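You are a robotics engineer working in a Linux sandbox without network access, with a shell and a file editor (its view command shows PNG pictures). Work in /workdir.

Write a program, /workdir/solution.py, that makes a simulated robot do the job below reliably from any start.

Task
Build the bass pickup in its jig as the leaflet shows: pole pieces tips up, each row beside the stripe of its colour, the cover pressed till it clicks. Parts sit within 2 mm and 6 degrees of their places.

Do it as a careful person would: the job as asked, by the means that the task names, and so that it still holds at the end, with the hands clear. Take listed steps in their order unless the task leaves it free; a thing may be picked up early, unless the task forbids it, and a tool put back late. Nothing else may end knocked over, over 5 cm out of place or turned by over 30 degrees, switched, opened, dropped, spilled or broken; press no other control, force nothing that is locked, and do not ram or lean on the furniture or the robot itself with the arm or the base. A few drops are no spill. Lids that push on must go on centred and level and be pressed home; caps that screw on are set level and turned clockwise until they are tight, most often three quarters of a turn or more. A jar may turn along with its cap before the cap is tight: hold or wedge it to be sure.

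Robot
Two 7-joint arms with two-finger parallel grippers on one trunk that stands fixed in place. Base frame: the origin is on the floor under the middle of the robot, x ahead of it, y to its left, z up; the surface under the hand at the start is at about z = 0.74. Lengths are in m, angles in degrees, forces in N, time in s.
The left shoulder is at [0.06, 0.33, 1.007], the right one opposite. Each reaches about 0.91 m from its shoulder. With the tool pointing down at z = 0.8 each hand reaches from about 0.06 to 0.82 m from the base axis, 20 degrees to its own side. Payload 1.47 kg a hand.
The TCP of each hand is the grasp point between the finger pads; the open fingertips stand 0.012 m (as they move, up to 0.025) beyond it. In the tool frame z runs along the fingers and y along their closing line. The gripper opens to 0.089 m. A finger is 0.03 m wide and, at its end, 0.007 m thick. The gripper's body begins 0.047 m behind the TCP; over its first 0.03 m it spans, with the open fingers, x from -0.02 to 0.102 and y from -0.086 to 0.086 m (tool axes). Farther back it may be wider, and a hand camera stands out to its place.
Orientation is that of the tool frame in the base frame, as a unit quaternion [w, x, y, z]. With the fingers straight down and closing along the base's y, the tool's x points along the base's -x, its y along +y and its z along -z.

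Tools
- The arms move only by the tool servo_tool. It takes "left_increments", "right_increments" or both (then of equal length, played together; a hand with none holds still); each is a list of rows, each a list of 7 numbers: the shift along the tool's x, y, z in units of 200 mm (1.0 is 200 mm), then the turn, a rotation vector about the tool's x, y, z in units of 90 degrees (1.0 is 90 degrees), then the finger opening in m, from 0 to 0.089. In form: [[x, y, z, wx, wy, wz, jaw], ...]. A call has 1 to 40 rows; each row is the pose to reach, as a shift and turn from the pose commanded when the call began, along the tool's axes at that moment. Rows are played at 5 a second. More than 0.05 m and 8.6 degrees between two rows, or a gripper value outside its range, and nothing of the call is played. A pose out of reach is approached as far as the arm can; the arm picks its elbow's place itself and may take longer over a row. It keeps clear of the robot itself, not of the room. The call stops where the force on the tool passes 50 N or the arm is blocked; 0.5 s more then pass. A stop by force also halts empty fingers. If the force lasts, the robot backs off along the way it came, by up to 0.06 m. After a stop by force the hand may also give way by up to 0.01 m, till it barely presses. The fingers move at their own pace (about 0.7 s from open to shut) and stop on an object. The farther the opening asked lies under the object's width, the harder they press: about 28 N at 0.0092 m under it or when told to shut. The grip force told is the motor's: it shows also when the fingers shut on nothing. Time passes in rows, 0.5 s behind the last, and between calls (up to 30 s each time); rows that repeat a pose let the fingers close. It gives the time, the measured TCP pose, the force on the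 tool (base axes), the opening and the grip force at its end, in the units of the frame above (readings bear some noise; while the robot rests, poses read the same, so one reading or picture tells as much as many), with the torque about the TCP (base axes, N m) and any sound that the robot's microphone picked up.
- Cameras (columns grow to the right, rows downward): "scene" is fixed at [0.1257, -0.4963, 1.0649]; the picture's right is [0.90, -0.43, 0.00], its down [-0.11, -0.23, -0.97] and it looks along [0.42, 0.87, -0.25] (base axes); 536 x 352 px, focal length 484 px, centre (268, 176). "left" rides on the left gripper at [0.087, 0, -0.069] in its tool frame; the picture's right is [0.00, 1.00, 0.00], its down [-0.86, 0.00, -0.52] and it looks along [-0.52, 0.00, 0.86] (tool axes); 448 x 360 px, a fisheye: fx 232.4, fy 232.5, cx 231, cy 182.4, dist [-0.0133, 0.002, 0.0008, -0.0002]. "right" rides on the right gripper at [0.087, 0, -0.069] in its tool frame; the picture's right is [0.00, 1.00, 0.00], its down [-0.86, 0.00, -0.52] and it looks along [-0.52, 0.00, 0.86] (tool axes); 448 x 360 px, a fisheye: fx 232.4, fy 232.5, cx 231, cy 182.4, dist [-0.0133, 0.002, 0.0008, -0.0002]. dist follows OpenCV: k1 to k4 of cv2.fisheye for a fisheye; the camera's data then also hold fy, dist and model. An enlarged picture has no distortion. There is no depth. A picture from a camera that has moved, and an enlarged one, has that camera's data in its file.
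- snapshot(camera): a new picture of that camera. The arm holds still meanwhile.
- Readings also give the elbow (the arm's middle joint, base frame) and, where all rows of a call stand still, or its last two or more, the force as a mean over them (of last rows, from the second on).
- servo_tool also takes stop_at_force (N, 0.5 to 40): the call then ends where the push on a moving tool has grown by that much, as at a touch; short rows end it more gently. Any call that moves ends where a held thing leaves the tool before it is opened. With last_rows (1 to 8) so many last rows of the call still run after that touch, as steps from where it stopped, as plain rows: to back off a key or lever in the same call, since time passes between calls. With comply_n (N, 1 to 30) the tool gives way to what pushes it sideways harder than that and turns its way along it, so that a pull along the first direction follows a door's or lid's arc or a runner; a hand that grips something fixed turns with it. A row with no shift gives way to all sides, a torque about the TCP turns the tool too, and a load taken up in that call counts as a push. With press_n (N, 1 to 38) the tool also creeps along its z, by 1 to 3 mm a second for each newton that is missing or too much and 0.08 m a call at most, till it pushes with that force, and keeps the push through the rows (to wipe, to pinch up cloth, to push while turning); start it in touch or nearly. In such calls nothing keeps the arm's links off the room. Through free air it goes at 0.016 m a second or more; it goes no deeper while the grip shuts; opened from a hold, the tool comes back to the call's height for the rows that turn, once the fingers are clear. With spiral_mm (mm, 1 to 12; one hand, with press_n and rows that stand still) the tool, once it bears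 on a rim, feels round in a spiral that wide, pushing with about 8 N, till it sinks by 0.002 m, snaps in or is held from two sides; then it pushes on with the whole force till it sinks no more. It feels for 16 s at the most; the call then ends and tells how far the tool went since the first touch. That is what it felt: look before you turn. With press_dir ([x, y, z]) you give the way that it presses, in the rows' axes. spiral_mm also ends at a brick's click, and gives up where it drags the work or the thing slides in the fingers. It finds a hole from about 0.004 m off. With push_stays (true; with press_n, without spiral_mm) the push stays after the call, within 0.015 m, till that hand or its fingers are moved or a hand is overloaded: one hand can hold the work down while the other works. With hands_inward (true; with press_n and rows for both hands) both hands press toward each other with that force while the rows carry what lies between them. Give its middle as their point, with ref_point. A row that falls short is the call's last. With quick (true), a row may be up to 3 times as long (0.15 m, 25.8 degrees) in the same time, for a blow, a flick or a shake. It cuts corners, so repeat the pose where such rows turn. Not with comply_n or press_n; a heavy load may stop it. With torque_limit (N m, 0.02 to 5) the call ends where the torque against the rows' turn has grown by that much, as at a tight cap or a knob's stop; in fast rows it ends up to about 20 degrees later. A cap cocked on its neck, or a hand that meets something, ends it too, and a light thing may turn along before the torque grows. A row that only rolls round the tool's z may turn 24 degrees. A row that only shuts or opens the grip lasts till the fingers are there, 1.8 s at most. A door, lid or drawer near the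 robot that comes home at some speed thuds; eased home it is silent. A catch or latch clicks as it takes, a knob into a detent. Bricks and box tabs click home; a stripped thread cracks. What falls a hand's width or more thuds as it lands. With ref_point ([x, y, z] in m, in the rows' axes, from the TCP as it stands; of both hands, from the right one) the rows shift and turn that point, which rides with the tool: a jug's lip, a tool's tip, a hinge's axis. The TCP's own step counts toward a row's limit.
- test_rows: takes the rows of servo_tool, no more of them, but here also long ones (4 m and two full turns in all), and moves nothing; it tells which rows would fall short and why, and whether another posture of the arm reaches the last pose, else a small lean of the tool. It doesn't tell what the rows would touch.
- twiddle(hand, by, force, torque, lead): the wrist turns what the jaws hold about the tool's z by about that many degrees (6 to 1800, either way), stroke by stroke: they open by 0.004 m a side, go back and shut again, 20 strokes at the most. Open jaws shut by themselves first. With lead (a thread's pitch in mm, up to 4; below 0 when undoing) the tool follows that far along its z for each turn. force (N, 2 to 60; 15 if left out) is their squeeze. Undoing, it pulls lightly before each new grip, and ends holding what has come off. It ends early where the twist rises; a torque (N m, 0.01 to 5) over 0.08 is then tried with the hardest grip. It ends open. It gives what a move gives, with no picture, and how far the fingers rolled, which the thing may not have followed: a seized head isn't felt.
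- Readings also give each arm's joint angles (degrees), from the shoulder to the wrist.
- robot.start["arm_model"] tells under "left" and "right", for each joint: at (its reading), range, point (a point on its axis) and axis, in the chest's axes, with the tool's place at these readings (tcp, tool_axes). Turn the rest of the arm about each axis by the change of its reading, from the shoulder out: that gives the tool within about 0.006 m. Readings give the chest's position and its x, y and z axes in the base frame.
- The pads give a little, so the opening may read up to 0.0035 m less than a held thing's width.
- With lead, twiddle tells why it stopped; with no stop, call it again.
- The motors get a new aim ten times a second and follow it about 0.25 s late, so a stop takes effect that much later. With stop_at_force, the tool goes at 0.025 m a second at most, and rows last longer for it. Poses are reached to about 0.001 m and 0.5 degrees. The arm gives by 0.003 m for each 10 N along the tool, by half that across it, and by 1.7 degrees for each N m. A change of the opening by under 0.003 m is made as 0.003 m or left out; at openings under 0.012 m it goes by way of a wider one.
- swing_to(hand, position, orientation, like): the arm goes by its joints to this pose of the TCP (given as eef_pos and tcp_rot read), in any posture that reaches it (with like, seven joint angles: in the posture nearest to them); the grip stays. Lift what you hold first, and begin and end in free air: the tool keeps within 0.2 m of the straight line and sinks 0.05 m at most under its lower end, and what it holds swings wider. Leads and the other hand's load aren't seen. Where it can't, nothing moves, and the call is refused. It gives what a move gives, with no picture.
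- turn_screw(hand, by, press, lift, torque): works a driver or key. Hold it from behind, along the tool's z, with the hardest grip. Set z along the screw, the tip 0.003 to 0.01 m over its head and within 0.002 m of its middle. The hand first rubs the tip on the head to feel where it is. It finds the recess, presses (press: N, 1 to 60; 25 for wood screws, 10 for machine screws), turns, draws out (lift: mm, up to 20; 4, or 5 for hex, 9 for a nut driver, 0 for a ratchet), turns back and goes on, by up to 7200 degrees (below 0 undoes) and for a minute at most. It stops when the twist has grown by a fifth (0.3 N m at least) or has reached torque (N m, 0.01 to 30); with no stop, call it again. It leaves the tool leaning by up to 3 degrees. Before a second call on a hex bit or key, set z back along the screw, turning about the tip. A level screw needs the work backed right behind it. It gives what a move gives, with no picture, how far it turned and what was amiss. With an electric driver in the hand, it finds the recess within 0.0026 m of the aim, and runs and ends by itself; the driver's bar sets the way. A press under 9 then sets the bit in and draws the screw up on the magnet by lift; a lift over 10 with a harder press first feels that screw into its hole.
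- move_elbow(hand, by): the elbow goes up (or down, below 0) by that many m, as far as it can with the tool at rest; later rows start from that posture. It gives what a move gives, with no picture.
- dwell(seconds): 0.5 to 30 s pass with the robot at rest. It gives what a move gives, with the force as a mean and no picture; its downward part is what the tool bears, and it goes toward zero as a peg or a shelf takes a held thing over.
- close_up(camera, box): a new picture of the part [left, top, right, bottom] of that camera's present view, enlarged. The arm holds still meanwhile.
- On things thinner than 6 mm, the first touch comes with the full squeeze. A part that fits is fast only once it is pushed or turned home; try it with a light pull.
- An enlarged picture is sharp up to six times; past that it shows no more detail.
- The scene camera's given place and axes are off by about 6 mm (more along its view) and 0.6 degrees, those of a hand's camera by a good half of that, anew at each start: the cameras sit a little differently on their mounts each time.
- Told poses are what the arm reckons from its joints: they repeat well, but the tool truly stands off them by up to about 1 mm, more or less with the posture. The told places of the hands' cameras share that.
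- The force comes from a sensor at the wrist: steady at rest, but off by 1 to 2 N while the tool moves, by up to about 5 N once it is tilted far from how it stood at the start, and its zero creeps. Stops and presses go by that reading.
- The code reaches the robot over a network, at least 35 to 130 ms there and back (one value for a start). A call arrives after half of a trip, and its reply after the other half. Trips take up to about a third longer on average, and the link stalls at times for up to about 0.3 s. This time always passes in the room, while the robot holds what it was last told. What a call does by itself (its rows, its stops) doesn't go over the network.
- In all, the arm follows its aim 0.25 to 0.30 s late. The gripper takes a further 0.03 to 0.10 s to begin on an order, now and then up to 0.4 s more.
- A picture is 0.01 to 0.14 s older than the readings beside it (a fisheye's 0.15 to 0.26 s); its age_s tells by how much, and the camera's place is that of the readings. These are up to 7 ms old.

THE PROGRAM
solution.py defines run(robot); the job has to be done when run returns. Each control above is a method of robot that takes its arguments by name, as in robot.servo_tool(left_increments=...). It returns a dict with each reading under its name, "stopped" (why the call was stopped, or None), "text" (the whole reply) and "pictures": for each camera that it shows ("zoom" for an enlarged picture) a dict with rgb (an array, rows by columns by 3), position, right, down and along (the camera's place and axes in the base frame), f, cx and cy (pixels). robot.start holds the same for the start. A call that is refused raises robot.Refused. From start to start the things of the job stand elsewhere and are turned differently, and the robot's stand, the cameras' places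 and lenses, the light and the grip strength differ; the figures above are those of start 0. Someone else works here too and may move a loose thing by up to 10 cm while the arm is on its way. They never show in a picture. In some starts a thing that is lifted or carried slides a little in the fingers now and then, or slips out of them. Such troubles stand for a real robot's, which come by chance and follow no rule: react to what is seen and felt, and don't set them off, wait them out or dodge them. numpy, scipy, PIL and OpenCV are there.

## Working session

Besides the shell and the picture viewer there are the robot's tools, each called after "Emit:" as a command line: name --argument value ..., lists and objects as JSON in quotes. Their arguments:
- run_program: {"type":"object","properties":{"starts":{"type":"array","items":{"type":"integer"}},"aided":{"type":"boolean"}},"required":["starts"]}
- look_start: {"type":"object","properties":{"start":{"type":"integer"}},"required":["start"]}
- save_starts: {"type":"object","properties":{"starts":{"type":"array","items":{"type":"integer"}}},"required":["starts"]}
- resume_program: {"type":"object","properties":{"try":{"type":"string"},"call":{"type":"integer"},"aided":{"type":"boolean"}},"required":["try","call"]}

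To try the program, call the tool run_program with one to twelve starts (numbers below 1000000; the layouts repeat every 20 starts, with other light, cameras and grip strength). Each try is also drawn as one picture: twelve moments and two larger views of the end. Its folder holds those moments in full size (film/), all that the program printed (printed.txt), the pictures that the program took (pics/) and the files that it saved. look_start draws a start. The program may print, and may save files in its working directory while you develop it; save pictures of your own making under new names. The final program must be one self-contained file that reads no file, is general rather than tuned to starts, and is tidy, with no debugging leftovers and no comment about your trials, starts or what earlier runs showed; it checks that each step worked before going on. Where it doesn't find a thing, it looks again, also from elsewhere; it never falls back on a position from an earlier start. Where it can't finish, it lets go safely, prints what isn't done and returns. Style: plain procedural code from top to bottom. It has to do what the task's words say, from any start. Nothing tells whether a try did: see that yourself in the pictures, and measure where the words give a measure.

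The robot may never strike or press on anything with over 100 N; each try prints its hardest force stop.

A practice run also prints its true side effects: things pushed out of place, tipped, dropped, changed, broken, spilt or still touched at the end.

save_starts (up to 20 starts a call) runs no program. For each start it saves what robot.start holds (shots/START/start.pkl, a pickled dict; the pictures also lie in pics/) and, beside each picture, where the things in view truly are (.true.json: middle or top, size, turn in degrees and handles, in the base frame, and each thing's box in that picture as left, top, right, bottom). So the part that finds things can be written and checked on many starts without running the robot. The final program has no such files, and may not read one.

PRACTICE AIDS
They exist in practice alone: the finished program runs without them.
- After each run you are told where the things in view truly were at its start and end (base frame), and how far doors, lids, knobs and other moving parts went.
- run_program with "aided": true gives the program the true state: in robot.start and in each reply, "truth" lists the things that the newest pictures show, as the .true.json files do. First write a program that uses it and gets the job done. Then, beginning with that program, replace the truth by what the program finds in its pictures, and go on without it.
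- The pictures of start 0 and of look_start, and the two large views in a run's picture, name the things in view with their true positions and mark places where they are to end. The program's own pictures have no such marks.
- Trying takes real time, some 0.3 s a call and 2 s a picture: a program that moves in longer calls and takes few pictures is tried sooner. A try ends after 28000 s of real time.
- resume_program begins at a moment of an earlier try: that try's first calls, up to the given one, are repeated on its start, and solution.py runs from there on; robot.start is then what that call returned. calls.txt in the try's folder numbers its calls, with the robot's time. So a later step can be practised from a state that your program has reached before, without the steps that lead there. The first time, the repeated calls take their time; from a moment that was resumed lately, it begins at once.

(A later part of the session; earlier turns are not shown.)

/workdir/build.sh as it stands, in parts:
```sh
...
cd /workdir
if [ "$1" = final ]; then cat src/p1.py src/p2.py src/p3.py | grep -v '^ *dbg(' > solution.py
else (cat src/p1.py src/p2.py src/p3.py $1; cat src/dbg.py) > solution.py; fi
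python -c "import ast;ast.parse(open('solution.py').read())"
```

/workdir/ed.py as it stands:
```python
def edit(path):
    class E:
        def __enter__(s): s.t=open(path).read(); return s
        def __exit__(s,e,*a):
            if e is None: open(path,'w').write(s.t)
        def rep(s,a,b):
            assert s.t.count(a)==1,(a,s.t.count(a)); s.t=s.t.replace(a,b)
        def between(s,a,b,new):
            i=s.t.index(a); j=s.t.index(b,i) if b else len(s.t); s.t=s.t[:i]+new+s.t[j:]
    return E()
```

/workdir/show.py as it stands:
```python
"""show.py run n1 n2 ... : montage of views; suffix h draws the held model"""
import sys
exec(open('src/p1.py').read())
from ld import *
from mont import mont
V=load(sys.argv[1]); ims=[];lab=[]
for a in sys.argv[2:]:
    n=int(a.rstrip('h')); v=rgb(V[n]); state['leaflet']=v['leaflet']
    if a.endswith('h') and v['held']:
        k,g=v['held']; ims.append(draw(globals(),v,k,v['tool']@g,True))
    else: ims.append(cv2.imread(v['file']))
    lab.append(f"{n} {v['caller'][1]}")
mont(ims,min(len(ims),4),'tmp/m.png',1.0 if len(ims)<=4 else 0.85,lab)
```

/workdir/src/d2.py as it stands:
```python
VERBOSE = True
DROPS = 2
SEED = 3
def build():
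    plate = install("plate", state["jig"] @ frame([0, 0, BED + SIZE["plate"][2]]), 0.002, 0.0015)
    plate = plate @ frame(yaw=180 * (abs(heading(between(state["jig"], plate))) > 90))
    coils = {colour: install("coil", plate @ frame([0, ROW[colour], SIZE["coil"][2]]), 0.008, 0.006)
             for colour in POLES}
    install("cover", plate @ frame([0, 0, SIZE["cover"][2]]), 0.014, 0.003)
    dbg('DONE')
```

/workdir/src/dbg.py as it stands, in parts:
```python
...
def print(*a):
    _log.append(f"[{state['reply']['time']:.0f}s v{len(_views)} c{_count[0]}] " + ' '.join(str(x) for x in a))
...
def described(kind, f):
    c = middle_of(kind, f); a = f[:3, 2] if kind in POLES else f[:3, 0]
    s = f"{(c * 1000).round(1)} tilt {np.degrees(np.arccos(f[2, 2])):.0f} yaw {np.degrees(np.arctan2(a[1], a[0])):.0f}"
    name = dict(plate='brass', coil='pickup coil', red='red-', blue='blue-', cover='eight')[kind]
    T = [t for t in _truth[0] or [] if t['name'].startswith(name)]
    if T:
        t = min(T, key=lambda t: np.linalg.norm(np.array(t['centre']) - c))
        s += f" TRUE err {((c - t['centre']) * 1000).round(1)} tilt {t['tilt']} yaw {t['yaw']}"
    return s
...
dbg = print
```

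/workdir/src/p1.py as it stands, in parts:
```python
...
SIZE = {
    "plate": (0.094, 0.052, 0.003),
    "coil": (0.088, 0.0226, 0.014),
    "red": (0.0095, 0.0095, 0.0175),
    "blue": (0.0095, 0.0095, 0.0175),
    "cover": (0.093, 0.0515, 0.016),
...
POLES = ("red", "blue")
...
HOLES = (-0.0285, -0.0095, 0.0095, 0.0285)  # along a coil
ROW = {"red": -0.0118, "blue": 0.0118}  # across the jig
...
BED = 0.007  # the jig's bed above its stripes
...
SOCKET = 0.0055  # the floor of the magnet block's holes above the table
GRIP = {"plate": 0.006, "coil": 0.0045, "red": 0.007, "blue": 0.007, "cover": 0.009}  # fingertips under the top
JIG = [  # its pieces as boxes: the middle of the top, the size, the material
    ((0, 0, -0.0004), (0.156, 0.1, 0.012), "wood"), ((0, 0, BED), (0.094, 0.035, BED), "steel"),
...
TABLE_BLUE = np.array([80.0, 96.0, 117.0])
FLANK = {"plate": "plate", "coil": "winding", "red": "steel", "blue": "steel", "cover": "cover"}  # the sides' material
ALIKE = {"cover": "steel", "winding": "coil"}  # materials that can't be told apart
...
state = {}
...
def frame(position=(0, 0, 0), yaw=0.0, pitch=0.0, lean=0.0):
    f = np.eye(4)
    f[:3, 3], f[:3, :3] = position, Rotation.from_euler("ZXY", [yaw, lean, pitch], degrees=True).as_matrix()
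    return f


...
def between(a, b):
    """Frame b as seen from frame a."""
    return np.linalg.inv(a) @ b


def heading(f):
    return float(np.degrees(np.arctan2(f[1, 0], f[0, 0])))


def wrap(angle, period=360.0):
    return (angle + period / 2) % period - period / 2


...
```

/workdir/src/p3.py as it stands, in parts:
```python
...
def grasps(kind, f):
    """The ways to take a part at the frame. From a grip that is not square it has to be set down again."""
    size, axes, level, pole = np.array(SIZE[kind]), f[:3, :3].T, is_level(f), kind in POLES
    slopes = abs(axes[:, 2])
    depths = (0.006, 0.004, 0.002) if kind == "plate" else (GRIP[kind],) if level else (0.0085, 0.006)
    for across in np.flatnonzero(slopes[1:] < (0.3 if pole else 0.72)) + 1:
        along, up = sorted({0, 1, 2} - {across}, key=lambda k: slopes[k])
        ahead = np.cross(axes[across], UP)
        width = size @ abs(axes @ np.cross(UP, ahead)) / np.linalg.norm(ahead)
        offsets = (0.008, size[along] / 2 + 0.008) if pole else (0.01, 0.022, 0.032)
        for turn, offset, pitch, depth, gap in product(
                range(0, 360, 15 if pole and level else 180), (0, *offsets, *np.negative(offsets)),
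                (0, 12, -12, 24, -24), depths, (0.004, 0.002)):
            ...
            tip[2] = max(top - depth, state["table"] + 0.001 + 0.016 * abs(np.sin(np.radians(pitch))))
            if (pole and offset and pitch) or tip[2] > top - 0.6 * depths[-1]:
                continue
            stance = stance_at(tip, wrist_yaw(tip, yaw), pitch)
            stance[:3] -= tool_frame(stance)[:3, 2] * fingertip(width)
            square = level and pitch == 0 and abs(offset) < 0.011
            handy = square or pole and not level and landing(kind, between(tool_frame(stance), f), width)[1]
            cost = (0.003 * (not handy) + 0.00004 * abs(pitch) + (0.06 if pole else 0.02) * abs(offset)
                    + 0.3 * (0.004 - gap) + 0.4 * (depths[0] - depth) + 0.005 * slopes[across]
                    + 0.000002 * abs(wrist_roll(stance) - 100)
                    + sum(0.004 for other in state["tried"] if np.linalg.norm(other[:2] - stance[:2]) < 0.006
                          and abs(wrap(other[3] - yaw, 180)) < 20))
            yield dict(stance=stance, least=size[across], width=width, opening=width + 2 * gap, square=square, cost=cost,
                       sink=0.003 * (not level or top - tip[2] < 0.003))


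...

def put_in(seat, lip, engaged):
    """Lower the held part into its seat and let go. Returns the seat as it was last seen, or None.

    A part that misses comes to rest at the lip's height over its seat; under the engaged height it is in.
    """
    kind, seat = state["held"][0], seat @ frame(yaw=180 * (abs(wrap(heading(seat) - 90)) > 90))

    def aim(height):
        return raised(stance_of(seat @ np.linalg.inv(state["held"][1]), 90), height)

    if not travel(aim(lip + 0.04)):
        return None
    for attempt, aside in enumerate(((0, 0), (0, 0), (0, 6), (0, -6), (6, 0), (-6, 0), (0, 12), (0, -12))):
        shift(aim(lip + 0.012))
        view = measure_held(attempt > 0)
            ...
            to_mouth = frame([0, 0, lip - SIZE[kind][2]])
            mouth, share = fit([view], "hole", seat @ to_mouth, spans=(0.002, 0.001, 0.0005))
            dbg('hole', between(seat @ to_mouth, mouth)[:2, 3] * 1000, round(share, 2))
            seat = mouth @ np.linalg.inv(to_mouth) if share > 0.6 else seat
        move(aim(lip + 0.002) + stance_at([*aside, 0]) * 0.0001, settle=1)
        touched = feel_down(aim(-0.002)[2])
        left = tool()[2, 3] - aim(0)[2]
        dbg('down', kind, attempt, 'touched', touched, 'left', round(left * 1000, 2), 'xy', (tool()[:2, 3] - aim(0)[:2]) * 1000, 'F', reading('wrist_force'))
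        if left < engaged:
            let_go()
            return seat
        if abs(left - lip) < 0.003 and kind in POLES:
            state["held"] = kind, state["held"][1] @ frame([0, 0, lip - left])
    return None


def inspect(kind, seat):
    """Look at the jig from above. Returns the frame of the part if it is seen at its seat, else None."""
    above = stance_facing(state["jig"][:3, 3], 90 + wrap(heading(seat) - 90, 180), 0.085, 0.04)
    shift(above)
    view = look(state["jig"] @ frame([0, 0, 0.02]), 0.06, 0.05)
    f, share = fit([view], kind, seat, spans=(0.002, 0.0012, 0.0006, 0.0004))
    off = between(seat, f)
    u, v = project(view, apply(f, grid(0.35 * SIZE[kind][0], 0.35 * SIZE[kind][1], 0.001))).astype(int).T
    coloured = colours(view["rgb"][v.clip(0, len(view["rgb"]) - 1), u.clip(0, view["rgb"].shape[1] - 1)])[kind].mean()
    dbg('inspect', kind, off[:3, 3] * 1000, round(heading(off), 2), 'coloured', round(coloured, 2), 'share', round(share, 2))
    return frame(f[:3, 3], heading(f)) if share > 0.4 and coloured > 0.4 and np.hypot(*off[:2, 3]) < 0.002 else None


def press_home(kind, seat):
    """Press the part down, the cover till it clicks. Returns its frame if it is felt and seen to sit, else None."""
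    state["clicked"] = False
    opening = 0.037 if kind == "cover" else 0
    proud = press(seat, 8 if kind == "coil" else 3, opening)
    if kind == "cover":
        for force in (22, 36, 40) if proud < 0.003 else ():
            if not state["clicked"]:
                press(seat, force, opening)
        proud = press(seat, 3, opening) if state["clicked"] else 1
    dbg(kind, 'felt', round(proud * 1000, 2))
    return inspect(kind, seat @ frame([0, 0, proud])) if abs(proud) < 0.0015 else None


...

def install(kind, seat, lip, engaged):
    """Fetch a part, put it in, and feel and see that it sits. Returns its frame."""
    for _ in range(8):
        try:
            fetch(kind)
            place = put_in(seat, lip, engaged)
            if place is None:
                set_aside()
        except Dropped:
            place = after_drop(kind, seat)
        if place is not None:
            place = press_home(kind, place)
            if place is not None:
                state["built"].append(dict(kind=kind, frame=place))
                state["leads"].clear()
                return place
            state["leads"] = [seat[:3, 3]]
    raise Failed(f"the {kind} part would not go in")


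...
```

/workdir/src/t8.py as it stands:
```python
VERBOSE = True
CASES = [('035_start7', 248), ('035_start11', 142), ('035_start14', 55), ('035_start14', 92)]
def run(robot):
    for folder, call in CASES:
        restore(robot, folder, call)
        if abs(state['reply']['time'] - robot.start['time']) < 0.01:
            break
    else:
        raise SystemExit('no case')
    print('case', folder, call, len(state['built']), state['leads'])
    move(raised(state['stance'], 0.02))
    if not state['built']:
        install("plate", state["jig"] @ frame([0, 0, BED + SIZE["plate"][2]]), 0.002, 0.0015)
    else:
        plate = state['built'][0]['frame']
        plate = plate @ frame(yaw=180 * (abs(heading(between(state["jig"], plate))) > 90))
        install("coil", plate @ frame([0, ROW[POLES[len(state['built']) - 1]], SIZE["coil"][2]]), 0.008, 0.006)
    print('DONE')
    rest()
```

Emit:
resume_program --try "039_start17" --call 469 --aided true

```text
start 17: the program ran to its end; ended at 626 s after 12 calls; force stops 0; side effects: pu cover is still touched; picture: runs/040_start17/film.png
truly, at the start (base frame, m): brass base plate middle [0.504, 0.459, 0.757], turned -110.0 degrees; pickup coil middle [0.38, 0.353, 0.747], turned -48.0 degrees; pickup coil middle [0.373, 0.517, 0.747], turned -51.0 degrees; red-tipped pole piece middle [0.36, 0.261, 0.749], turned -109.0 degrees; blue-tipped pole piece middle [0.324, 0.218, 0.749], turned -62.0 degrees; blue-tipped pole piece middle [0.281, 0.121, 0.749], turned 31.0 degrees; red-tipped pole piece middle [0.308, 0.051, 0.749], turned 62.0 degrees; blue-tipped pole piece middle [0.374, 0.188, 0.749], turned -60.0 degrees; red-tipped pole piece middle [0.608, 0.131, 0.749], turned 156.0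 degrees; red-tipped pole piece middle [0.373, 0.032, 0.749], turned 145.0 degrees; blue-tipped pole piece middle [0.422, -0.031, 0.749], turned -101.0 degrees; eight-hole pickup cover middle [0.525, 0.096, 0.748], turned -88.0 degrees; white power plug middle [0.477, -0.086, 0.745], turned 90.0 degrees; magnet block middle [0.398, 0.1, 0.745], turned -90.0 degrees; white power plug middle [0.477, -0.134, 0.745], turned 90.0 degrees; white power lead middle [0.366, -0.11, 0.742]
truly, at the end (base frame, m): brass base plate middle [0.479, 0.27, 0.765], turned -90.0 degrees; pickup coil middle [0.416, 0.307, 0.747], turned 91.0 degrees; pickup coil middle [0.416, 0.418, 0.751], turned -79.0 degrees; red-tipped pole piece middle [0.36, 0.261, 0.749], turned -109.0 degrees; blue-tipped pole piece middle [0.324, 0.218, 0.749], turned -62.0 degrees; blue-tipped pole piece middle [0.281, 0.121, 0.749], turned 31.0 degrees; red-tipped pole piece middle [0.308, 0.051, 0.749], turned 62.0 degrees; blue-tipped pole piece middle [0.374, 0.188, 0.749], turned -60.0 degrees; red-tipped pole piece middle [0.608, 0.131, 0.749], turned 156.0 degrees; red-tipped pole piece middle [0.373, 0.032, 0.749], turned 145.0 degrees; blue-tipped pole piece middle [0.422, -0.031, 0.749], turned -101.0 degrees; eight-hole pickup cover middle [0.345, 0.354, 0.759], turned -52.0 degrees; small cork block middle [0.504, 0.459, 0.746], turned -110.0 degrees; magnet block middle [0.398, 0.1, 0.745], turned -90.0 degrees; white power plug middle [0.477, -0.305, 0.745], turned 90.0 degrees; yellow patch lead middle [0.356, -0.22, 0.743]
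```

```bash
cd /workdir && ls runs/039_start17/film | tr '\n' ' '; sed -n '/c458\] hunt fit/,/c464\]/p' runs/039_start17/log.txt | cut -c1-260; grep -n "first look cover" runs/039_start17/log.txt | cut -c1-200;  tail -22 runs/040_start17/log.txt | cut -c1-250; python show.py 039_start17 92 94 96
```

```text
00_0s.png 01_25s.png 02_62s.png 03_83s.png 04_112s.png 05_157s.png 06_198s.png 07_281s.png 08_351s.png 09_434s.png 10_595s.png 11_658s.png [595s v96 c458] hunt fit [491.6 219.9 776.2] tilt 25 yaw -105 TRUE err [-0.4 -0.1  1.2] tilt 26 yaw -105.0
[595s v96 c458] way stance [ 0.4837  0.1896  0.7792 80.1962  0.      0.    ] least 0.0515 width 0.0613 opening 0.0693 square 0.0 cost 0.0055 sink 0.003 gap 0.0075 merit -0.0005
[595s v96 c459]     servo_tool [0.4539, 0.2498, 0.8613] stopped: None J [113.4, 16.3, -102.6, 139.3, 22.3, 46.6, -95.4] F [-0.6, 0.3, 0.7] []
[599s v96 c459] route 1 [ 0.4976  0.2544  0.8612 80.1962  0.      0.    ] J [  85.   15.  -76.  131.   21.   47. -105.]
[599s v96 c460]     swing_to [0.4974, 0.2544, 0.8614] stopped: None J [81.6, 12.6, -73.0, 130.9, 16.5, 46.6, -102.5] F [-0.9, -0.2, 0.6] []
[601s v96 c461]     swing_to [0.484, 0.1897, 0.8334] stopped: None J [79.1, 15.6, -61.4, 131.5, 20.2, 42.9, -96.3] F [-0.4, 0.2, 0.8] []
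[602s v96 c462]     servo_tool [0.4837, 0.1896, 0.8275] stopped: None J [78.1, 16.5, -60.2, 131.7, 21.6, 42.1, -97.3] F [-0.7, 0.3, 0.7] []
[602s v96 c463]     servo_tool [0.484, 0.1903, 0.7762] stopped: None J [69.2, 24.0, -49.9, 132.1, 31.8, 36.3, -104.5] F [-0.7, 0.2, 0.8] []
[606s v96 c464]     servo_tool [0.4841, 0.1902, 0.7764] stopped: None J [69.3, 24.0, -49.9, 132.1, 31.7, 36.3, -104.4] F [-0.2, -0.1, 1.6] []
479:[494s v78 c382] first look cover [0.5252 0.0964 0.7555] moved 0.0005 [0.5251 0.0959 0.7566] share 0.93
600:[624s v97 c477] first look cover [0.356  0.348  0.7568] moved 0.0036 [0.3525 0.3474 0.7561] share 0.95
[614s v0 c470]     dwell [0.3683, 0.3206, 0.7803] stopped: None J [115.0, 17.9, -111.1, 161.0, 56.4, 33.0, -113.1] F [-1.0, 0.2, 1.0] []
[618s v1 c471] [{'name': 'eight-hole pickup cover', 'centre': [0.344, 0.355, 0.766], 'size': [0.093, 0.051, 0.016], 'yaw': -52.0, 'tilt': 9, 'foot_top_z': [0.75, 0.783]}]
[618s v1 c472]     servo_tool [0.3676, 0.3201, 0.779] stopped: None J [115.1, 17.7, -111.0, 161.2, 56.6, 32.7, -113.1] F [-1.0, 0.1, 1.1] []
[619s v1 c472] 1 False 0.0556 [0.04, -0.12, 0.03]
[619s v1 c473]     servo_tool [0.3678, 0.3203, 0.7767] stopped: None J [114.3, 16.6, -110.1, 161.2, 56.3, 31.6, -113.1] F [-1.2, 0.2, 1.0] []
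[620s v1 c473] 2 False 0.0556 [0.01, -0.14, 0.03]
[620s v1 c474]     servo_tool [0.3682, 0.3202, 0.7765] stopped: stopped in row 2 (left hand): the force on the tool changed by as much as was asked; the commanded pose now lies on the row's line, as far along as the tool got J [114.1, 16.5, -109.9, 1
[621s v1 c474] 3 True 0.0556 [0.03, -0.12, 0.03]
[621s v1 c475]     servo_tool [0.3686, 0.3204, 0.7761] stopped: stopped in row 2 (left hand): the force on the tool changed by as much as was asked; the commanded pose now lies on the row's line, as far along as the tool got J [113.6, 16.1, -109.5, 1
[622s v1 c475] 4 True 0.0556 [0.04, -0.13, 0.03]
[622s v1 c476]     servo_tool [0.369, 0.3204, 0.7761] stopped: stopped in row 2 (left hand): the force on the tool changed by as much as was asked; the commanded pose now lies on the row's line, as far along as the tool got J [113.5, 16.1, -109.4, 16
[622s v1 c476] 5 True 0.0556 [0.03, -0.12, 0.03]
[622s v1 c477]     servo_tool [0.3687, 0.3202, 0.7755] stopped: stopped in row 2 (left hand): the force on the tool changed by as much as was asked; the commanded pose now lies on the row's line, as far along as the tool got J [113.3, 16.0, -109.2, 1
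[623s v1 c477] 6 True 0.0556 [0.01, -0.11, 0.02]
[623s v1 c478]     servo_tool [0.3686, 0.3201, 0.7748] stopped: stopped in row 2 (left hand): the force on the tool changed by as much as was asked; the commanded pose now lies on the row's line, as far along as the tool got J [113.0, 15.8, -108.8, 1
[624s v1 c478] 7 True 0.0556 [0.02, -0.12, 0.02]
[624s v1 c479]     servo_tool [0.3682, 0.3201, 0.774] stopped: stopped in row 2 (left hand): the force on the tool changed by as much as was asked; the commanded pose now lies on the row's line, as far along as the tool got J [112.8, 15.6, -108.5, 16
[625s v1 c479] 8 True 0.0556 [0.02, -0.13, 0.03]
[625s v1 c480]     servo_tool [0.3689, 0.3205, 0.7735] stopped: stopped in row 2 (left hand): the force on the tool changed by as much as was asked; the commanded pose now lies on the row's line, as far along as the tool got J [112.3, 15.4, -108.1, 1
[626s v1 c480] 9 True 0.0556 [0.02, -0.11, 0.03]
[626s v2 c481] [{'name': 'eight-hole pickup cover', 'centre': [0.345, 0.354, 0.759], 'size': [0.093, 0.051, 0.016], 'yaw': -52.0, 'tilt': 9, 'foot_top_z': [0.743, 0.776]}]
[626s v2 c481] real 21 views 2
```

View /workdir/tmp/m.png

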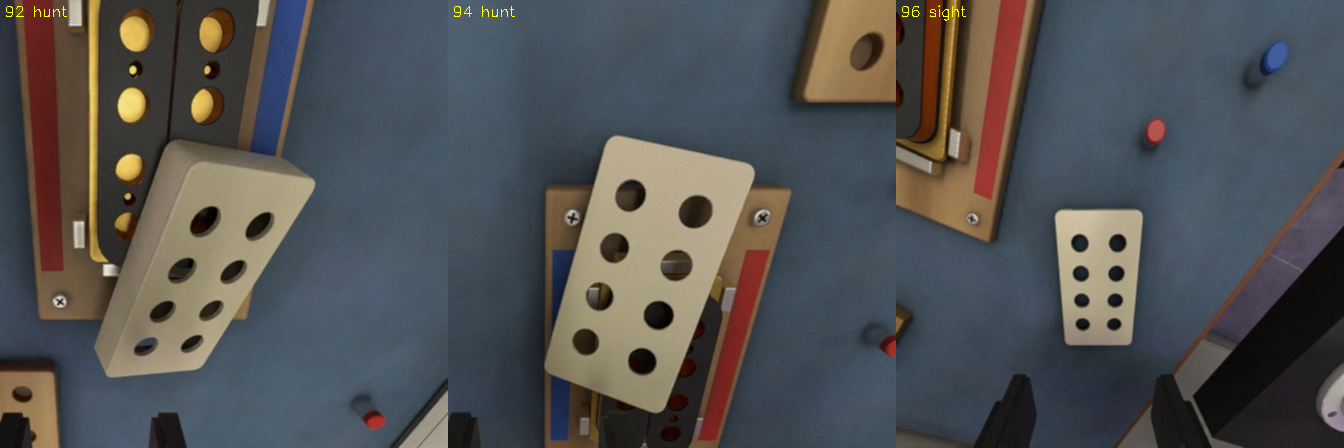

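```bash
cd /workdir && python - <<'E'
from ed import edit
with edit('src/p1.py') as e:
    e.rep('''GRIP = {"plate": 0.006, "coil": 0.0045, "red": 0.007, "blue": 0.007, "cover": 0.009}  # fingertips under the top
''','''# How far the fingertips reach under a part's top, the best first.
GRIP = {"plate": (0.006, 0.004, 0.002), "coil": (0.0045,), "cover": (0.009,), **dict.fromkeys(POLES, (0.007, 0.0028))}
# Heights of a part over its seat: where it comes to rest if it misses, under which it is in, and under which it sits.
LIP = {"plate": 0.002, "coil": 0.008, "cover": 0.014, **dict.fromkeys(POLES, 0.014)}
ENGAGED = {"plate": 0.0015, "coil": 0.006, "cover": 0.003, **dict.fromkeys(POLES, 0.009)}
SEATED = {"plate": 0.0006, "coil": 0.0015, "cover": 0.0015, **dict.fromkeys(POLES, 0.0015)}
''')
    e.rep('''FLANK = {"plate": "plate", "coil": "winding", "red": "steel", "blue": "steel", "cover": "cover"}  # the sides' material''',
          '''FLANK = {"plate": "plate", "coil": "winding", "cover": "cover", **dict.fromkeys(POLES, "steel")}  # the sides' material''')
with edit('src/p3.py') as e:
    e.rep('''(0.006, 0.004, 0.002) if kind == "plate" else (GRIP[kind],) if level else (0.0085, 0.006)''','''GRIP[kind] if level or kind == "plate" else (0.0085, 0.006)''')
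    e.rep('''+ 0.4 * (depths[0] - depth) +''','''+ (2 if pole and level else 0.4) * (depths[0] - depth)
                    +''')
    e.rep('''+ 0.005 * slopes[across]
                    + 0.000002''','''+ 0.005 * slopes[across] + 0.000002''')
    e.rep('''def put_in(seat, lip, engaged):
    """Lower the held part into its seat and let go. Returns the seat as it was last seen, or None.

    A part that misses comes to rest at the lip's height over its seat; under the engaged height it is in.
    """
    kind, seat = state["held"][0], seat @ frame(yaw=180 * (abs(wrap(heading(seat) - 90)) > 90))
''','''def put_in(kind, seat):
    """Lower the held part into its seat and let go. Returns the seat as it was last seen, or None."""
    lip, seat = LIP[kind], seat @ frame(yaw=180 * (abs(wrap(heading(seat) - 90)) > 90))
''')
    e.rep('if left < engaged:','if left < ENGAGED[kind]:')
    e.rep('''    return frame(f[:3, 3], heading(f)) if share > 0.4 and coloured > 0.4 and np.hypot(*off[:2, 3]) < 0.002 else None
''','''    there = coloured > 0.4 and (share > 0.4 or kind in POLES) and np.hypot(*off[:2, 3]) < 0.003
    return frame(f[:3, 3], heading(f)) if there else None
''')
    e.rep('if abs(proud) < 0.0015 else None','if -0.0015 < proud < SEATED[kind] else None')
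    e.rep('def install(kind, seat, lip, engaged):','def install(kind, seat):')
    e.rep('put_in(seat, lip, engaged)','put_in(kind, seat)')
    e.between('def build():','''    dbg('DONE')''','''def build():
    plate = install("plate", state["jig"] @ frame([0, 0, BED + SIZE["plate"][2]]))
    plate = plate @ frame(yaw=180 * (abs(heading(between(state["jig"], plate))) > 90))
    coils = {colour: install("coil", plate @ frame([0, ROW[colour], SIZE["coil"][2]])) for colour in POLES}
    for colour, u in product(POLES, HOLES):
        install(colour, coils[colour] @ frame([-u, 0, SIZE[colour][2] - SIZE["coil"][2]]))
    install("cover", plate @ frame([0, 0, SIZE["cover"][2]]))
''')
with edit('src/dbg.py') as e:
    e.rep("np.arccos(f[2, 2])","np.arccos(np.clip(f[2, 2], -1, 1))")
E
grep -n "arccos\|arcsin" src/p[123].py | cut -c1-160
sed -i 's/, 0.002, 0.0015)/)/; s/, 0.008, 0.006)/)/; s/, 0.014, 0.003)/)/' src/d2.py src/t8.py
cat > src/t10.py <<'E'
VERBOSE = True
DROPS = 0
SEED = 5
def build():
    global DROPS
    plate = install("plate", state["jig"] @ frame([0, 0, BED + SIZE["plate"][2]]))
    plate = plate @ frame(yaw=180 * (abs(heading(between(state["jig"], plate))) > 90))
    coils = {colour: install("coil", plate @ frame([0, ROW[colour], SIZE["coil"][2]])) for colour in POLES}
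    for n, (colour, u) in enumerate(product(POLES, HOLES)):
        if n == 2:
            DROPS = 0
            wrong = install(colour, coils['blue'] @ frame([HOLES[1], 0, SIZE[colour][2] - SIZE["coil"][2]]))
            state['built'].pop()
            state['leads'] = [wrong[:3, 3]]
            print('DROP into the wrong hole')
        else:
            DROPS = 1
        install(colour, coils[colour] @ frame([-u, 0, SIZE[colour][2] - SIZE["coil"][2]]))
    install("cover", plate @ frame([0, 0, SIZE["cover"][2]]))
    dbg('DONE')
E
./build.sh src/t10.py
```

```text
src/p1.py:214:    return f @ state["flange"], np.degrees(np.arcsin(SIDE[state["hand"]] * axes[3][2])), gap
src/p2.py:304:        f = frame(f[:3, 3], np.degrees(np.arctan2(f[1, 2], f[0, 2])), np.degrees(np.arccos(f[2, 2])))
src/p3.py:308:    pitch = -np.degrees(np.arcsin(f[2, 0]))
```

Emit:
run_program --starts '[3,5,12,16,18]' --aided true

```text
start 3: the program ran to its end; ended at 910 s after 694 calls; force stops 0; side effects: none; picture: runs/041_start3/film.png
truly, at the start (base frame, m): brass base plate middle [0.619, 0.348, 0.757], turned -119.0 degrees; pickup coil middle [0.415, 0.409, 0.747], turned -119.0 degrees; pickup coil middle [0.452, 0.158, 0.747], turned 20.0 degrees; red-tipped pole piece middle [0.446, 0.104, 0.749], turned -7.0 degrees; blue-tipped pole piece middle [0.48, 0.015, 0.754], turned -90.0 degrees; blue-tipped pole piece middle [0.579, -0.097, 0.749], turned 152.0 degrees; red-tipped pole piece middle [0.417, 0.021, 0.749], turned 1.0 degrees; blue-tipped pole piece middle [0.516, 0.045, 0.754], turned -90.0 degrees; red-tipped pole piece middle [0.406, 0.057, 0.749], turned -48.0 degrees; red-tipped pole piece middle [0.567, -0.045, 0.749], turned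 -27.0 degrees; blue-tipped pole piece middle [0.43, -0.131, 0.749], turned -167.0 degrees; eight-hole pickup cover middle [0.648, -0.007, 0.748], turned -60.0 degrees; magnet block middle [0.498, 0.0, 0.745], turned -90.0 degrees; white power lead middle [0.466, -0.21, 0.742]; white power plug middle [0.577, -0.186, 0.745], turned 90.0 degrees; white power plug middle [0.577, -0.234, 0.745], turned 90.0 degrees
truly, at the end (base frame, m): brass base plate middle [0.579, 0.17, 0.765], turned -90.0 degrees; pickup coil middle [0.567, 0.17, 0.77], turned -90.0 degrees; pickup coil middle [0.591, 0.17, 0.77], turned 90.0 degrees; red-tipped pole piece middle [0.567, 0.142, 0.772], turned 11.0 degrees; blue-tipped pole piece middle [0.591, 0.199, 0.772], turned -57.0 degrees; blue-tipped pole piece middle [0.547, 0.156, 0.757], turned 162.0 degrees; red-tipped pole piece middle [0.567, 0.161, 0.772], turned -110.0 degrees; blue-tipped pole piece middle [0.591, 0.161, 0.772], turned -77.0 degrees; red-tipped pole piece middle [0.567, 0.199, 0.772], turned -13.0 degrees; red-tipped pole piece middle [0.567, 0.18, 0.772], turned 12.0 degrees; blue-tipped pole piece middle [0.591, 0.18, 0.772], turned -152.0 degrees; eight-hole pickup cover middle [0.648, -0.007, 0.748], turned -60.0 degrees; small cork block middle [0.619, 0.348, 0.746], turned -119.0 degrees; yellow patch lead middle [0.456, -0.32, 0.743]; magnet block middle [0.497, 0.0, 0.745], turned -90.0 degrees; white power lead middle [0.466, -0.21, 0.742]

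start 5: the program ran to its end; ended at 611 s after 454 calls; force stops 0; side effects: none; picture: runs/041_start5/film.png
truly, at the start (base frame, m): brass base plate middle [0.664, 0.368, 0.757], turned -86.0 degrees; pickup coil middle [0.486, 0.42, 0.747], turned 136.0 degrees; pickup coil middle [0.478, 0.217, 0.747], turned -8.0 degrees; blue-tipped pole piece middle [0.437, 0.141, 0.749], turned 31.0 degrees; blue-tipped pole piece middle [0.45, -0.027, 0.749], turned -161.0 degrees; red-tipped pole piece middle [0.604, -0.121, 0.749], turned 18.0 degrees; red-tipped pole piece middle [0.632, -0.035, 0.749], turned 166.0 degrees; blue-tipped pole piece middle [0.589, -0.156, 0.749], turned -161.0 degrees; eight-hole pickup cover middle [0.698, -0.036, 0.748], turned 80.0 degrees; magnet block middle [0.548, 0.0, 0.745], turned -90.0 degrees; white power lead middle [0.516, -0.21, 0.742]; yellow patch lead middle [0.506, -0.32, 0.743]; white power plug middle [0.627, -0.186, 0.745], turned 90.0 degrees; white power plug middle [0.627, -0.234, 0.745], turned 90.0 degrees
truly, at the end (base frame, m): brass base plate middle [0.629, 0.17, 0.765], turned -90.0 degrees; pickup coil middle [0.641, 0.17, 0.77], turned 90.0 degrees; pickup coil middle [0.617, 0.17, 0.77], turned -90.0 degrees; red-tipped pole piece middle [0.623, 0.083, 0.749], turned -25.0 degrees; blue-tipped pole piece middle [0.437, 0.141, 0.749], turned 31.0 degrees; blue-tipped pole piece middle [0.45, -0.027, 0.749], turned -161.0 degrees; red-tipped pole piece middle [0.617, 0.161, 0.772], turned 27.0 degrees; blue-tipped pole piece middle [0.681, 0.067, 0.749], turned -112.0 degrees; red-tipped pole piece middle [0.617, 0.199, 0.772], turned 102.0 degrees; red-tipped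 pole piece middle [0.617, 0.18, 0.772], turned -168.0 degrees; blue-tipped pole piece middle [0.589, -0.156, 0.749], turned -161.0 degrees; eight-hole pickup cover middle [0.698, -0.036, 0.748], turned 80.0 degrees; small cork block middle [0.664, 0.368, 0.746], turned -86.0 degrees; yellow patch lead middle [0.506, -0.32, 0.743]; magnet block middle [0.548, 0.0, 0.745], turned -90.0 degrees; white power lead middle [0.516, -0.21, 0.742]

start 12: the program ran to its end; ended at 1201 s after 895 calls; force stops 2, the hardest at 50 N; side effects: none; picture: runs/041_start12/film.png
truly, at the start (base frame, m): brass base plate middle [0.552, 0.346, 0.757], turned -60.0 degrees; pickup coil middle [0.351, 0.459, 0.747], turned -26.0 degrees; pickup coil middle [0.301, 0.259, 0.747], turned -32.0 degrees; red-tipped pole piece middle [0.289, 0.081, 0.754], turned -77.0 degrees; blue-tipped pole piece middle [0.354, 0.154, 0.749], turned -117.0 degrees; blue-tipped pole piece middle [0.302, 0.023, 0.754], turned -77.0 degrees; red-tipped pole piece middle [0.47, 0.071, 0.749], turned -97.0 degrees; blue-tipped pole piece middle [0.513, 0.169, 0.749], turned 83.0 degrees; red-tipped pole piece middle [0.534, 0.205, 0.749], turned -126.0 degrees; red-tipped pole piece middle [0.462, 0.037, 0.749], turned -45.0 degrees; blue-tipped pole piece middle [0.444, -0.003, 0.749], turned 30.0 degrees; eight-hole pickup cover middle [0.551, 0.02, 0.748], turned 68.0 degrees; magnet block middle [0.316, 0.041, 0.745], turned -77.0 degrees; white power plug middle [0.427, -0.136, 0.745], turned 90.0 degrees; white power lead middle [0.316, -0.16, 0.742]; white power plug middle [0.427, -0.184, 0.745], turned 90.0 degrees
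truly, at the end (base frame, m): brass base plate middle [0.429, 0.22, 0.765], turned -90.0 degrees; pickup coil middle [0.417, 0.22, 0.77], turned -90.0 degrees; pickup coil middle [0.44, 0.221, 0.77], turned -90.0 degrees; red-tipped pole piece middle [0.418, 0.192, 0.772], turned -132.0 degrees; blue-tipped pole piece middle [0.44, 0.211, 0.772], turned -138.0 degrees; blue-tipped pole piece middle [0.44, 0.192, 0.772], turned -57.0 degrees; red-tipped pole piece middle [0.418, 0.211, 0.772], turned -104.0 degrees; blue-tipped pole piece middle [0.44, 0.23, 0.772], turned 102.0 degrees; red-tipped pole piece middle [0.417, 0.249, 0.772], turned -124.0 degrees; red-tipped pole piece middle [0.418, 0.23, 0.772], turned 100.0 degrees; blue-tipped pole piece middle [0.44, 0.249, 0.772], turned 57.0 degrees; eight-hole pickup cover middle [0.429, 0.22, 0.771], turned 90.0 degrees; small cork block middle [0.552, 0.346, 0.746], turned -60.0 degrees; white power plug middle [0.427, -0.355, 0.745], turned 90.0 degrees; yellow patch plug middle [0.417, -0.294, 0.747], turned 90.0 degrees; yellow patch lead middle [0.306, -0.27, 0.743]

start 16: the program ran to its end; ended at 1433 s after 1038 calls; force stops 0; side effects: none; picture: runs/041_start16/film.png
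truly, at the start (base frame, m): brass base plate middle [0.462, 0.388, 0.757], turned -107.0 degrees; pickup coil middle [0.25, 0.209, 0.747], turned -91.0 degrees; pickup coil middle [0.276, 0.338, 0.747], turned -3.0 degrees; red-tipped pole piece middle [0.338, 0.128, 0.749], turned 135.0 degrees; blue-tipped pole piece middle [0.526, 0.098, 0.749], turned 42.0 degrees; blue-tipped pole piece middle [0.303, -0.048, 0.749], turned -171.0 degrees; red-tipped pole piece middle [0.412, -0.089, 0.749], turned 163.0 degrees; blue-tipped pole piece middle [0.276, 0.135, 0.749], turned 70.0 degrees; red-tipped pole piece middle [0.366, 0.015, 0.754], turned -90.0 degrees; red-tipped pole piece middle [0.512, 0.129, 0.749], turned -57.0 degrees; blue-tipped pole piece middle [0.442, -0.124, 0.749], turned 13.0 degrees; eight-hole pickup cover middle [0.53, -0.053, 0.748], turned 170.0 degrees; magnet block middle [0.348, 0.0, 0.745], turned -90.0 degrees; white power plug middle [0.427, -0.186, 0.745], turned 90.0 degrees; white power plug middle [0.427, -0.234, 0.745], turned 90.0 degrees; white power lead middle [0.316, -0.21, 0.742]
truly, at the end (base frame, m): brass base plate middle [0.429, 0.17, 0.765], turned -90.0 degrees; pickup coil middle [0.417, 0.17, 0.77], turned -90.0 degrees; pickup coil middle [0.44, 0.17, 0.77], turned -90.0 degrees; red-tipped pole piece middle [0.417, 0.199, 0.772], turned 167.0 degrees; blue-tipped pole piece middle [0.44, 0.199, 0.772], turned 56.0 degrees; blue-tipped pole piece middle [0.441, 0.142, 0.772], turned -101.0 degrees; red-tipped pole piece middle [0.418, 0.161, 0.772], turned -133.0 degrees; blue-tipped pole piece middle [0.44, 0.18, 0.772], turned -166.0 degrees; red-tipped pole piece middle [0.418, 0.142, 0.772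], turned -102.0 degrees; red-tipped pole piece middle [0.418, 0.18, 0.772], turned -168.0 degrees; blue-tipped pole piece middle [0.441, 0.161, 0.772], turned -10.0 degrees; eight-hole pickup cover middle [0.429, 0.17, 0.771], turned -90.0 degrees; yellow patch plug middle [0.417, -0.344, 0.747], turned 90.0 degrees; yellow patch plug middle [0.417, -0.296, 0.747], turned 90.0 degrees; yellow patch lead middle [0.307, -0.32, 0.743]; white power plug middle [0.427, -0.405, 0.745], turned 90.0 degrees

start 18: the program crashed; ended at 893 s after 639 calls; force stops 0; side effects: pu red2 is still touched; picture: runs/041_start18/film.png
truly, at the start (base frame, m): brass base plate middle [0.551, 0.32, 0.757], turned -95.0 degrees; pickup coil middle [0.394, 0.117, 0.747], turned 41.0 degrees; pickup coil middle [0.466, 0.319, 0.747], turned -62.0 degrees; red-tipped pole piece middle [0.351, 0.054, 0.749], turned -153.0 degrees; blue-tipped pole piece middle [0.338, 0.018, 0.749], turned -104.0 degrees; blue-tipped pole piece middle [0.419, -0.094, 0.749], turned 66.0 degrees; red-tipped pole piece middle [0.522, -0.063, 0.749], turned -41.0 degrees; blue-tipped pole piece middle [0.466, 0.045, 0.754], turned -90.0 degrees; red-tipped pole piece middle [0.402, 0.002, 0.749], turned 125.0 degrees; red-tipped pole piece middle [0.379, -0.035, 0.749], turned -74.0 degrees; blue-tipped pole piece middle [0.496, -0.019, 0.749], turned 31.0 degrees; eight-hole pickup cover middle [0.608, -0.021, 0.748], turned 25.0 degrees; small cork block middle [0.551, 0.32, 0.746], turned -95.0 degrees; white power plug middle [0.527, -0.186, 0.745], turned 90.0 degrees; magnet block middle [0.448, 0.0, 0.745], turned -90.0 degrees; white power plug middle [0.527, -0.234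, 0.745], turned 90.0 degrees
truly, at the end (base frame, m): brass base plate middle [0.529, 0.17, 0.765], turned 90.0 degrees; pickup coil middle [0.541, 0.17, 0.77], turned 90.0 degrees; pickup coil middle [0.517, 0.17, 0.77], turned -90.0 degrees; red-tipped pole piece middle [0.517, 0.198, 0.772], turned -123.0 degrees; blue-tipped pole piece middle [0.338, 0.018, 0.749], turned -104.0 degrees; blue-tipped pole piece middle [0.419, -0.094, 0.749], turned 66.0 degrees; red-tipped pole piece middle [0.436, 0.17, 0.749], turned -12.0 degrees; blue-tipped pole piece middle [0.469, 0.047, 0.754], turned -90.0 degrees; red-tipped pole piece middle [0.517, 0.161, 0.772], turned -131.0 degrees; red-tipped pole piece middle [0.517, 0.179, 0.772], turned -57.0 degrees; blue-tipped pole piece middle [0.496, -0.019, 0.749], turned 31.0 degrees; eight-hole pickup cover middle [0.608, -0.021, 0.748], turned 25.0 degrees; magnet block middle [0.451, 0.002, 0.745], turned -90.0 degrees; small cork block middle [0.551, 0.32, 0.746], turned -95.0 degrees; yellow patch lead middle [0.407, -0.32, 0.743]; yellow patch plug middle [0.517, -0.344, 0.747], turned 90.0 degrees
too many calls
```

```bash
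cd /workdir && ls runs | tail -12 && wc -l src/p*.py && python dg.py 041_start3 200 | tail -60
```

```text
039_start1
039_start10
039_start13
039_start17
039_start19
039_start4
040_start17
041_start12
041_start16
041_start18
041_start3
041_start5
  785 src/p1.py
  334 src/p2.py
  428 src/p3.py
 1547 total
== 041_start3
  [166s v29 c137] DROP red travel 0.27 [ 79.5 -107.9 92.4]
  [208s v37 c165] hunt fit [504.6 83.2 745.6] tilt 89 yaw -180 TRUE err [0.6 0.2 0.6] tilt 90 yaw 90.0
  [234s v37 c177] set aside red [0.484 0.204 0.740] [228. 70. 0.] True dz -1.343 [114.6, 71.9, -63.3, 136.6, -10.1, 28.6, 119.2]
  [287s v43 c221] DROP red put_in 0.17 [ -9.4 -11.4 94.2]
  [335s v49 c261] DROP into the wrong hole
  [368s v57 c286] hunt fit [590.9 161.2 773. ] tilt 0 yaw -0 TRUE err [-0.1 1.2 1. ] tilt 0 yaw -125.0
  [442s v65 c349] DROP blue travel 0.55 [90.4 15.2 94.8]
  [453s v66 c355] inspect blue [0. 0. 0.] 0.0 coloured 0.0 share 0.0
  [486s v74 c380] hunt fit [640.3 108.1 745.7] tilt 91 yaw -135 TRUE err [1.3 1.1 0.7] tilt 90 yaw 137.0
  [505s v74 c392] set aside blue [0.484 0.172 0.740] [90. 0. 0.] False dz -0.276 [63.3, 23.7, -43.4, 132.3, 30.2, 33.8, -93.7]
  [545s v82 c420] hunt fit [484.9 171.7 745.5] tilt 91 yaw -88 TRUE err [-0.1 0.7 0.5] tilt 90 yaw -180.0
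  [569s v82 c432] set aside blue [0.484 0.172 0.740] [225. 70. 0.] True dz -1.525 [115.2, 70.2, -61.9, 134.1, -15.7, 29.1, 123.8]
  [619s v88 c475] DROP blue travel 0.98 [-4.7 10.2 99.0]
  [631s v89 c481] inspect blue [0. 0. 0.] 0.0 coloured 0.0 share 0.0
  [664s v97 c506] hunt fit [580.6 160.3 786. ] tilt 0 yaw -0 TRUE err [0.6 0.3 0. ] tilt 0 yaw -169.0
  [698s v101 c536] second look [-0.076 -0.246 -0.495] height -1.7 share 0.95
  [705s v101 c542] DROP blue travel 0.11 [-30.1 -74.6 91.2]
  [714s v102 c548] inspect blue [ 0. -0. 0.] 0.0 coloured 0.0 share 0.0
  [732s v106 c561] hunt blue 4 [547.1 158.3 757.1] tilt 107 yaw -100 TRUE err [0.1 2.3 0.1] tilt 90 yaw 162.0 merit 0.26
  [801s v122 c617] hunt blue 4 [546.4 157.9 748.4] tilt 108 yaw -106 TRUE err [-0.6 1.9 -8.6] tilt 90 yaw 162.0 merit 0.15
  [822s v126 c629] hunt blue 4 [546.6 158.1 758.7] tilt 101 yaw -95 TRUE err [-0.4 2.1 1.7] tilt 90 yaw 162.0 merit 0.33
  [840s v130 c641] hunt fit [546.5 158.4 758.3] tilt 103 yaw -103 TRUE err [-0.5 2.4 1.3] tilt 90 yaw 162.0
  [850s v130 c646] BUMP 10.414
  [870s v134 c661] hunt blue 4 [547.2 158.4 757.9] tilt 109 yaw -95 TRUE err [0.2 2.4 0.9] tilt 90 yaw 162.0 merit 0.25
  [905s v150 c693] Not done: blue pole 4, cover; no blue part could be found and taken.
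  [910s v150 c694] real 1149 views 150
```

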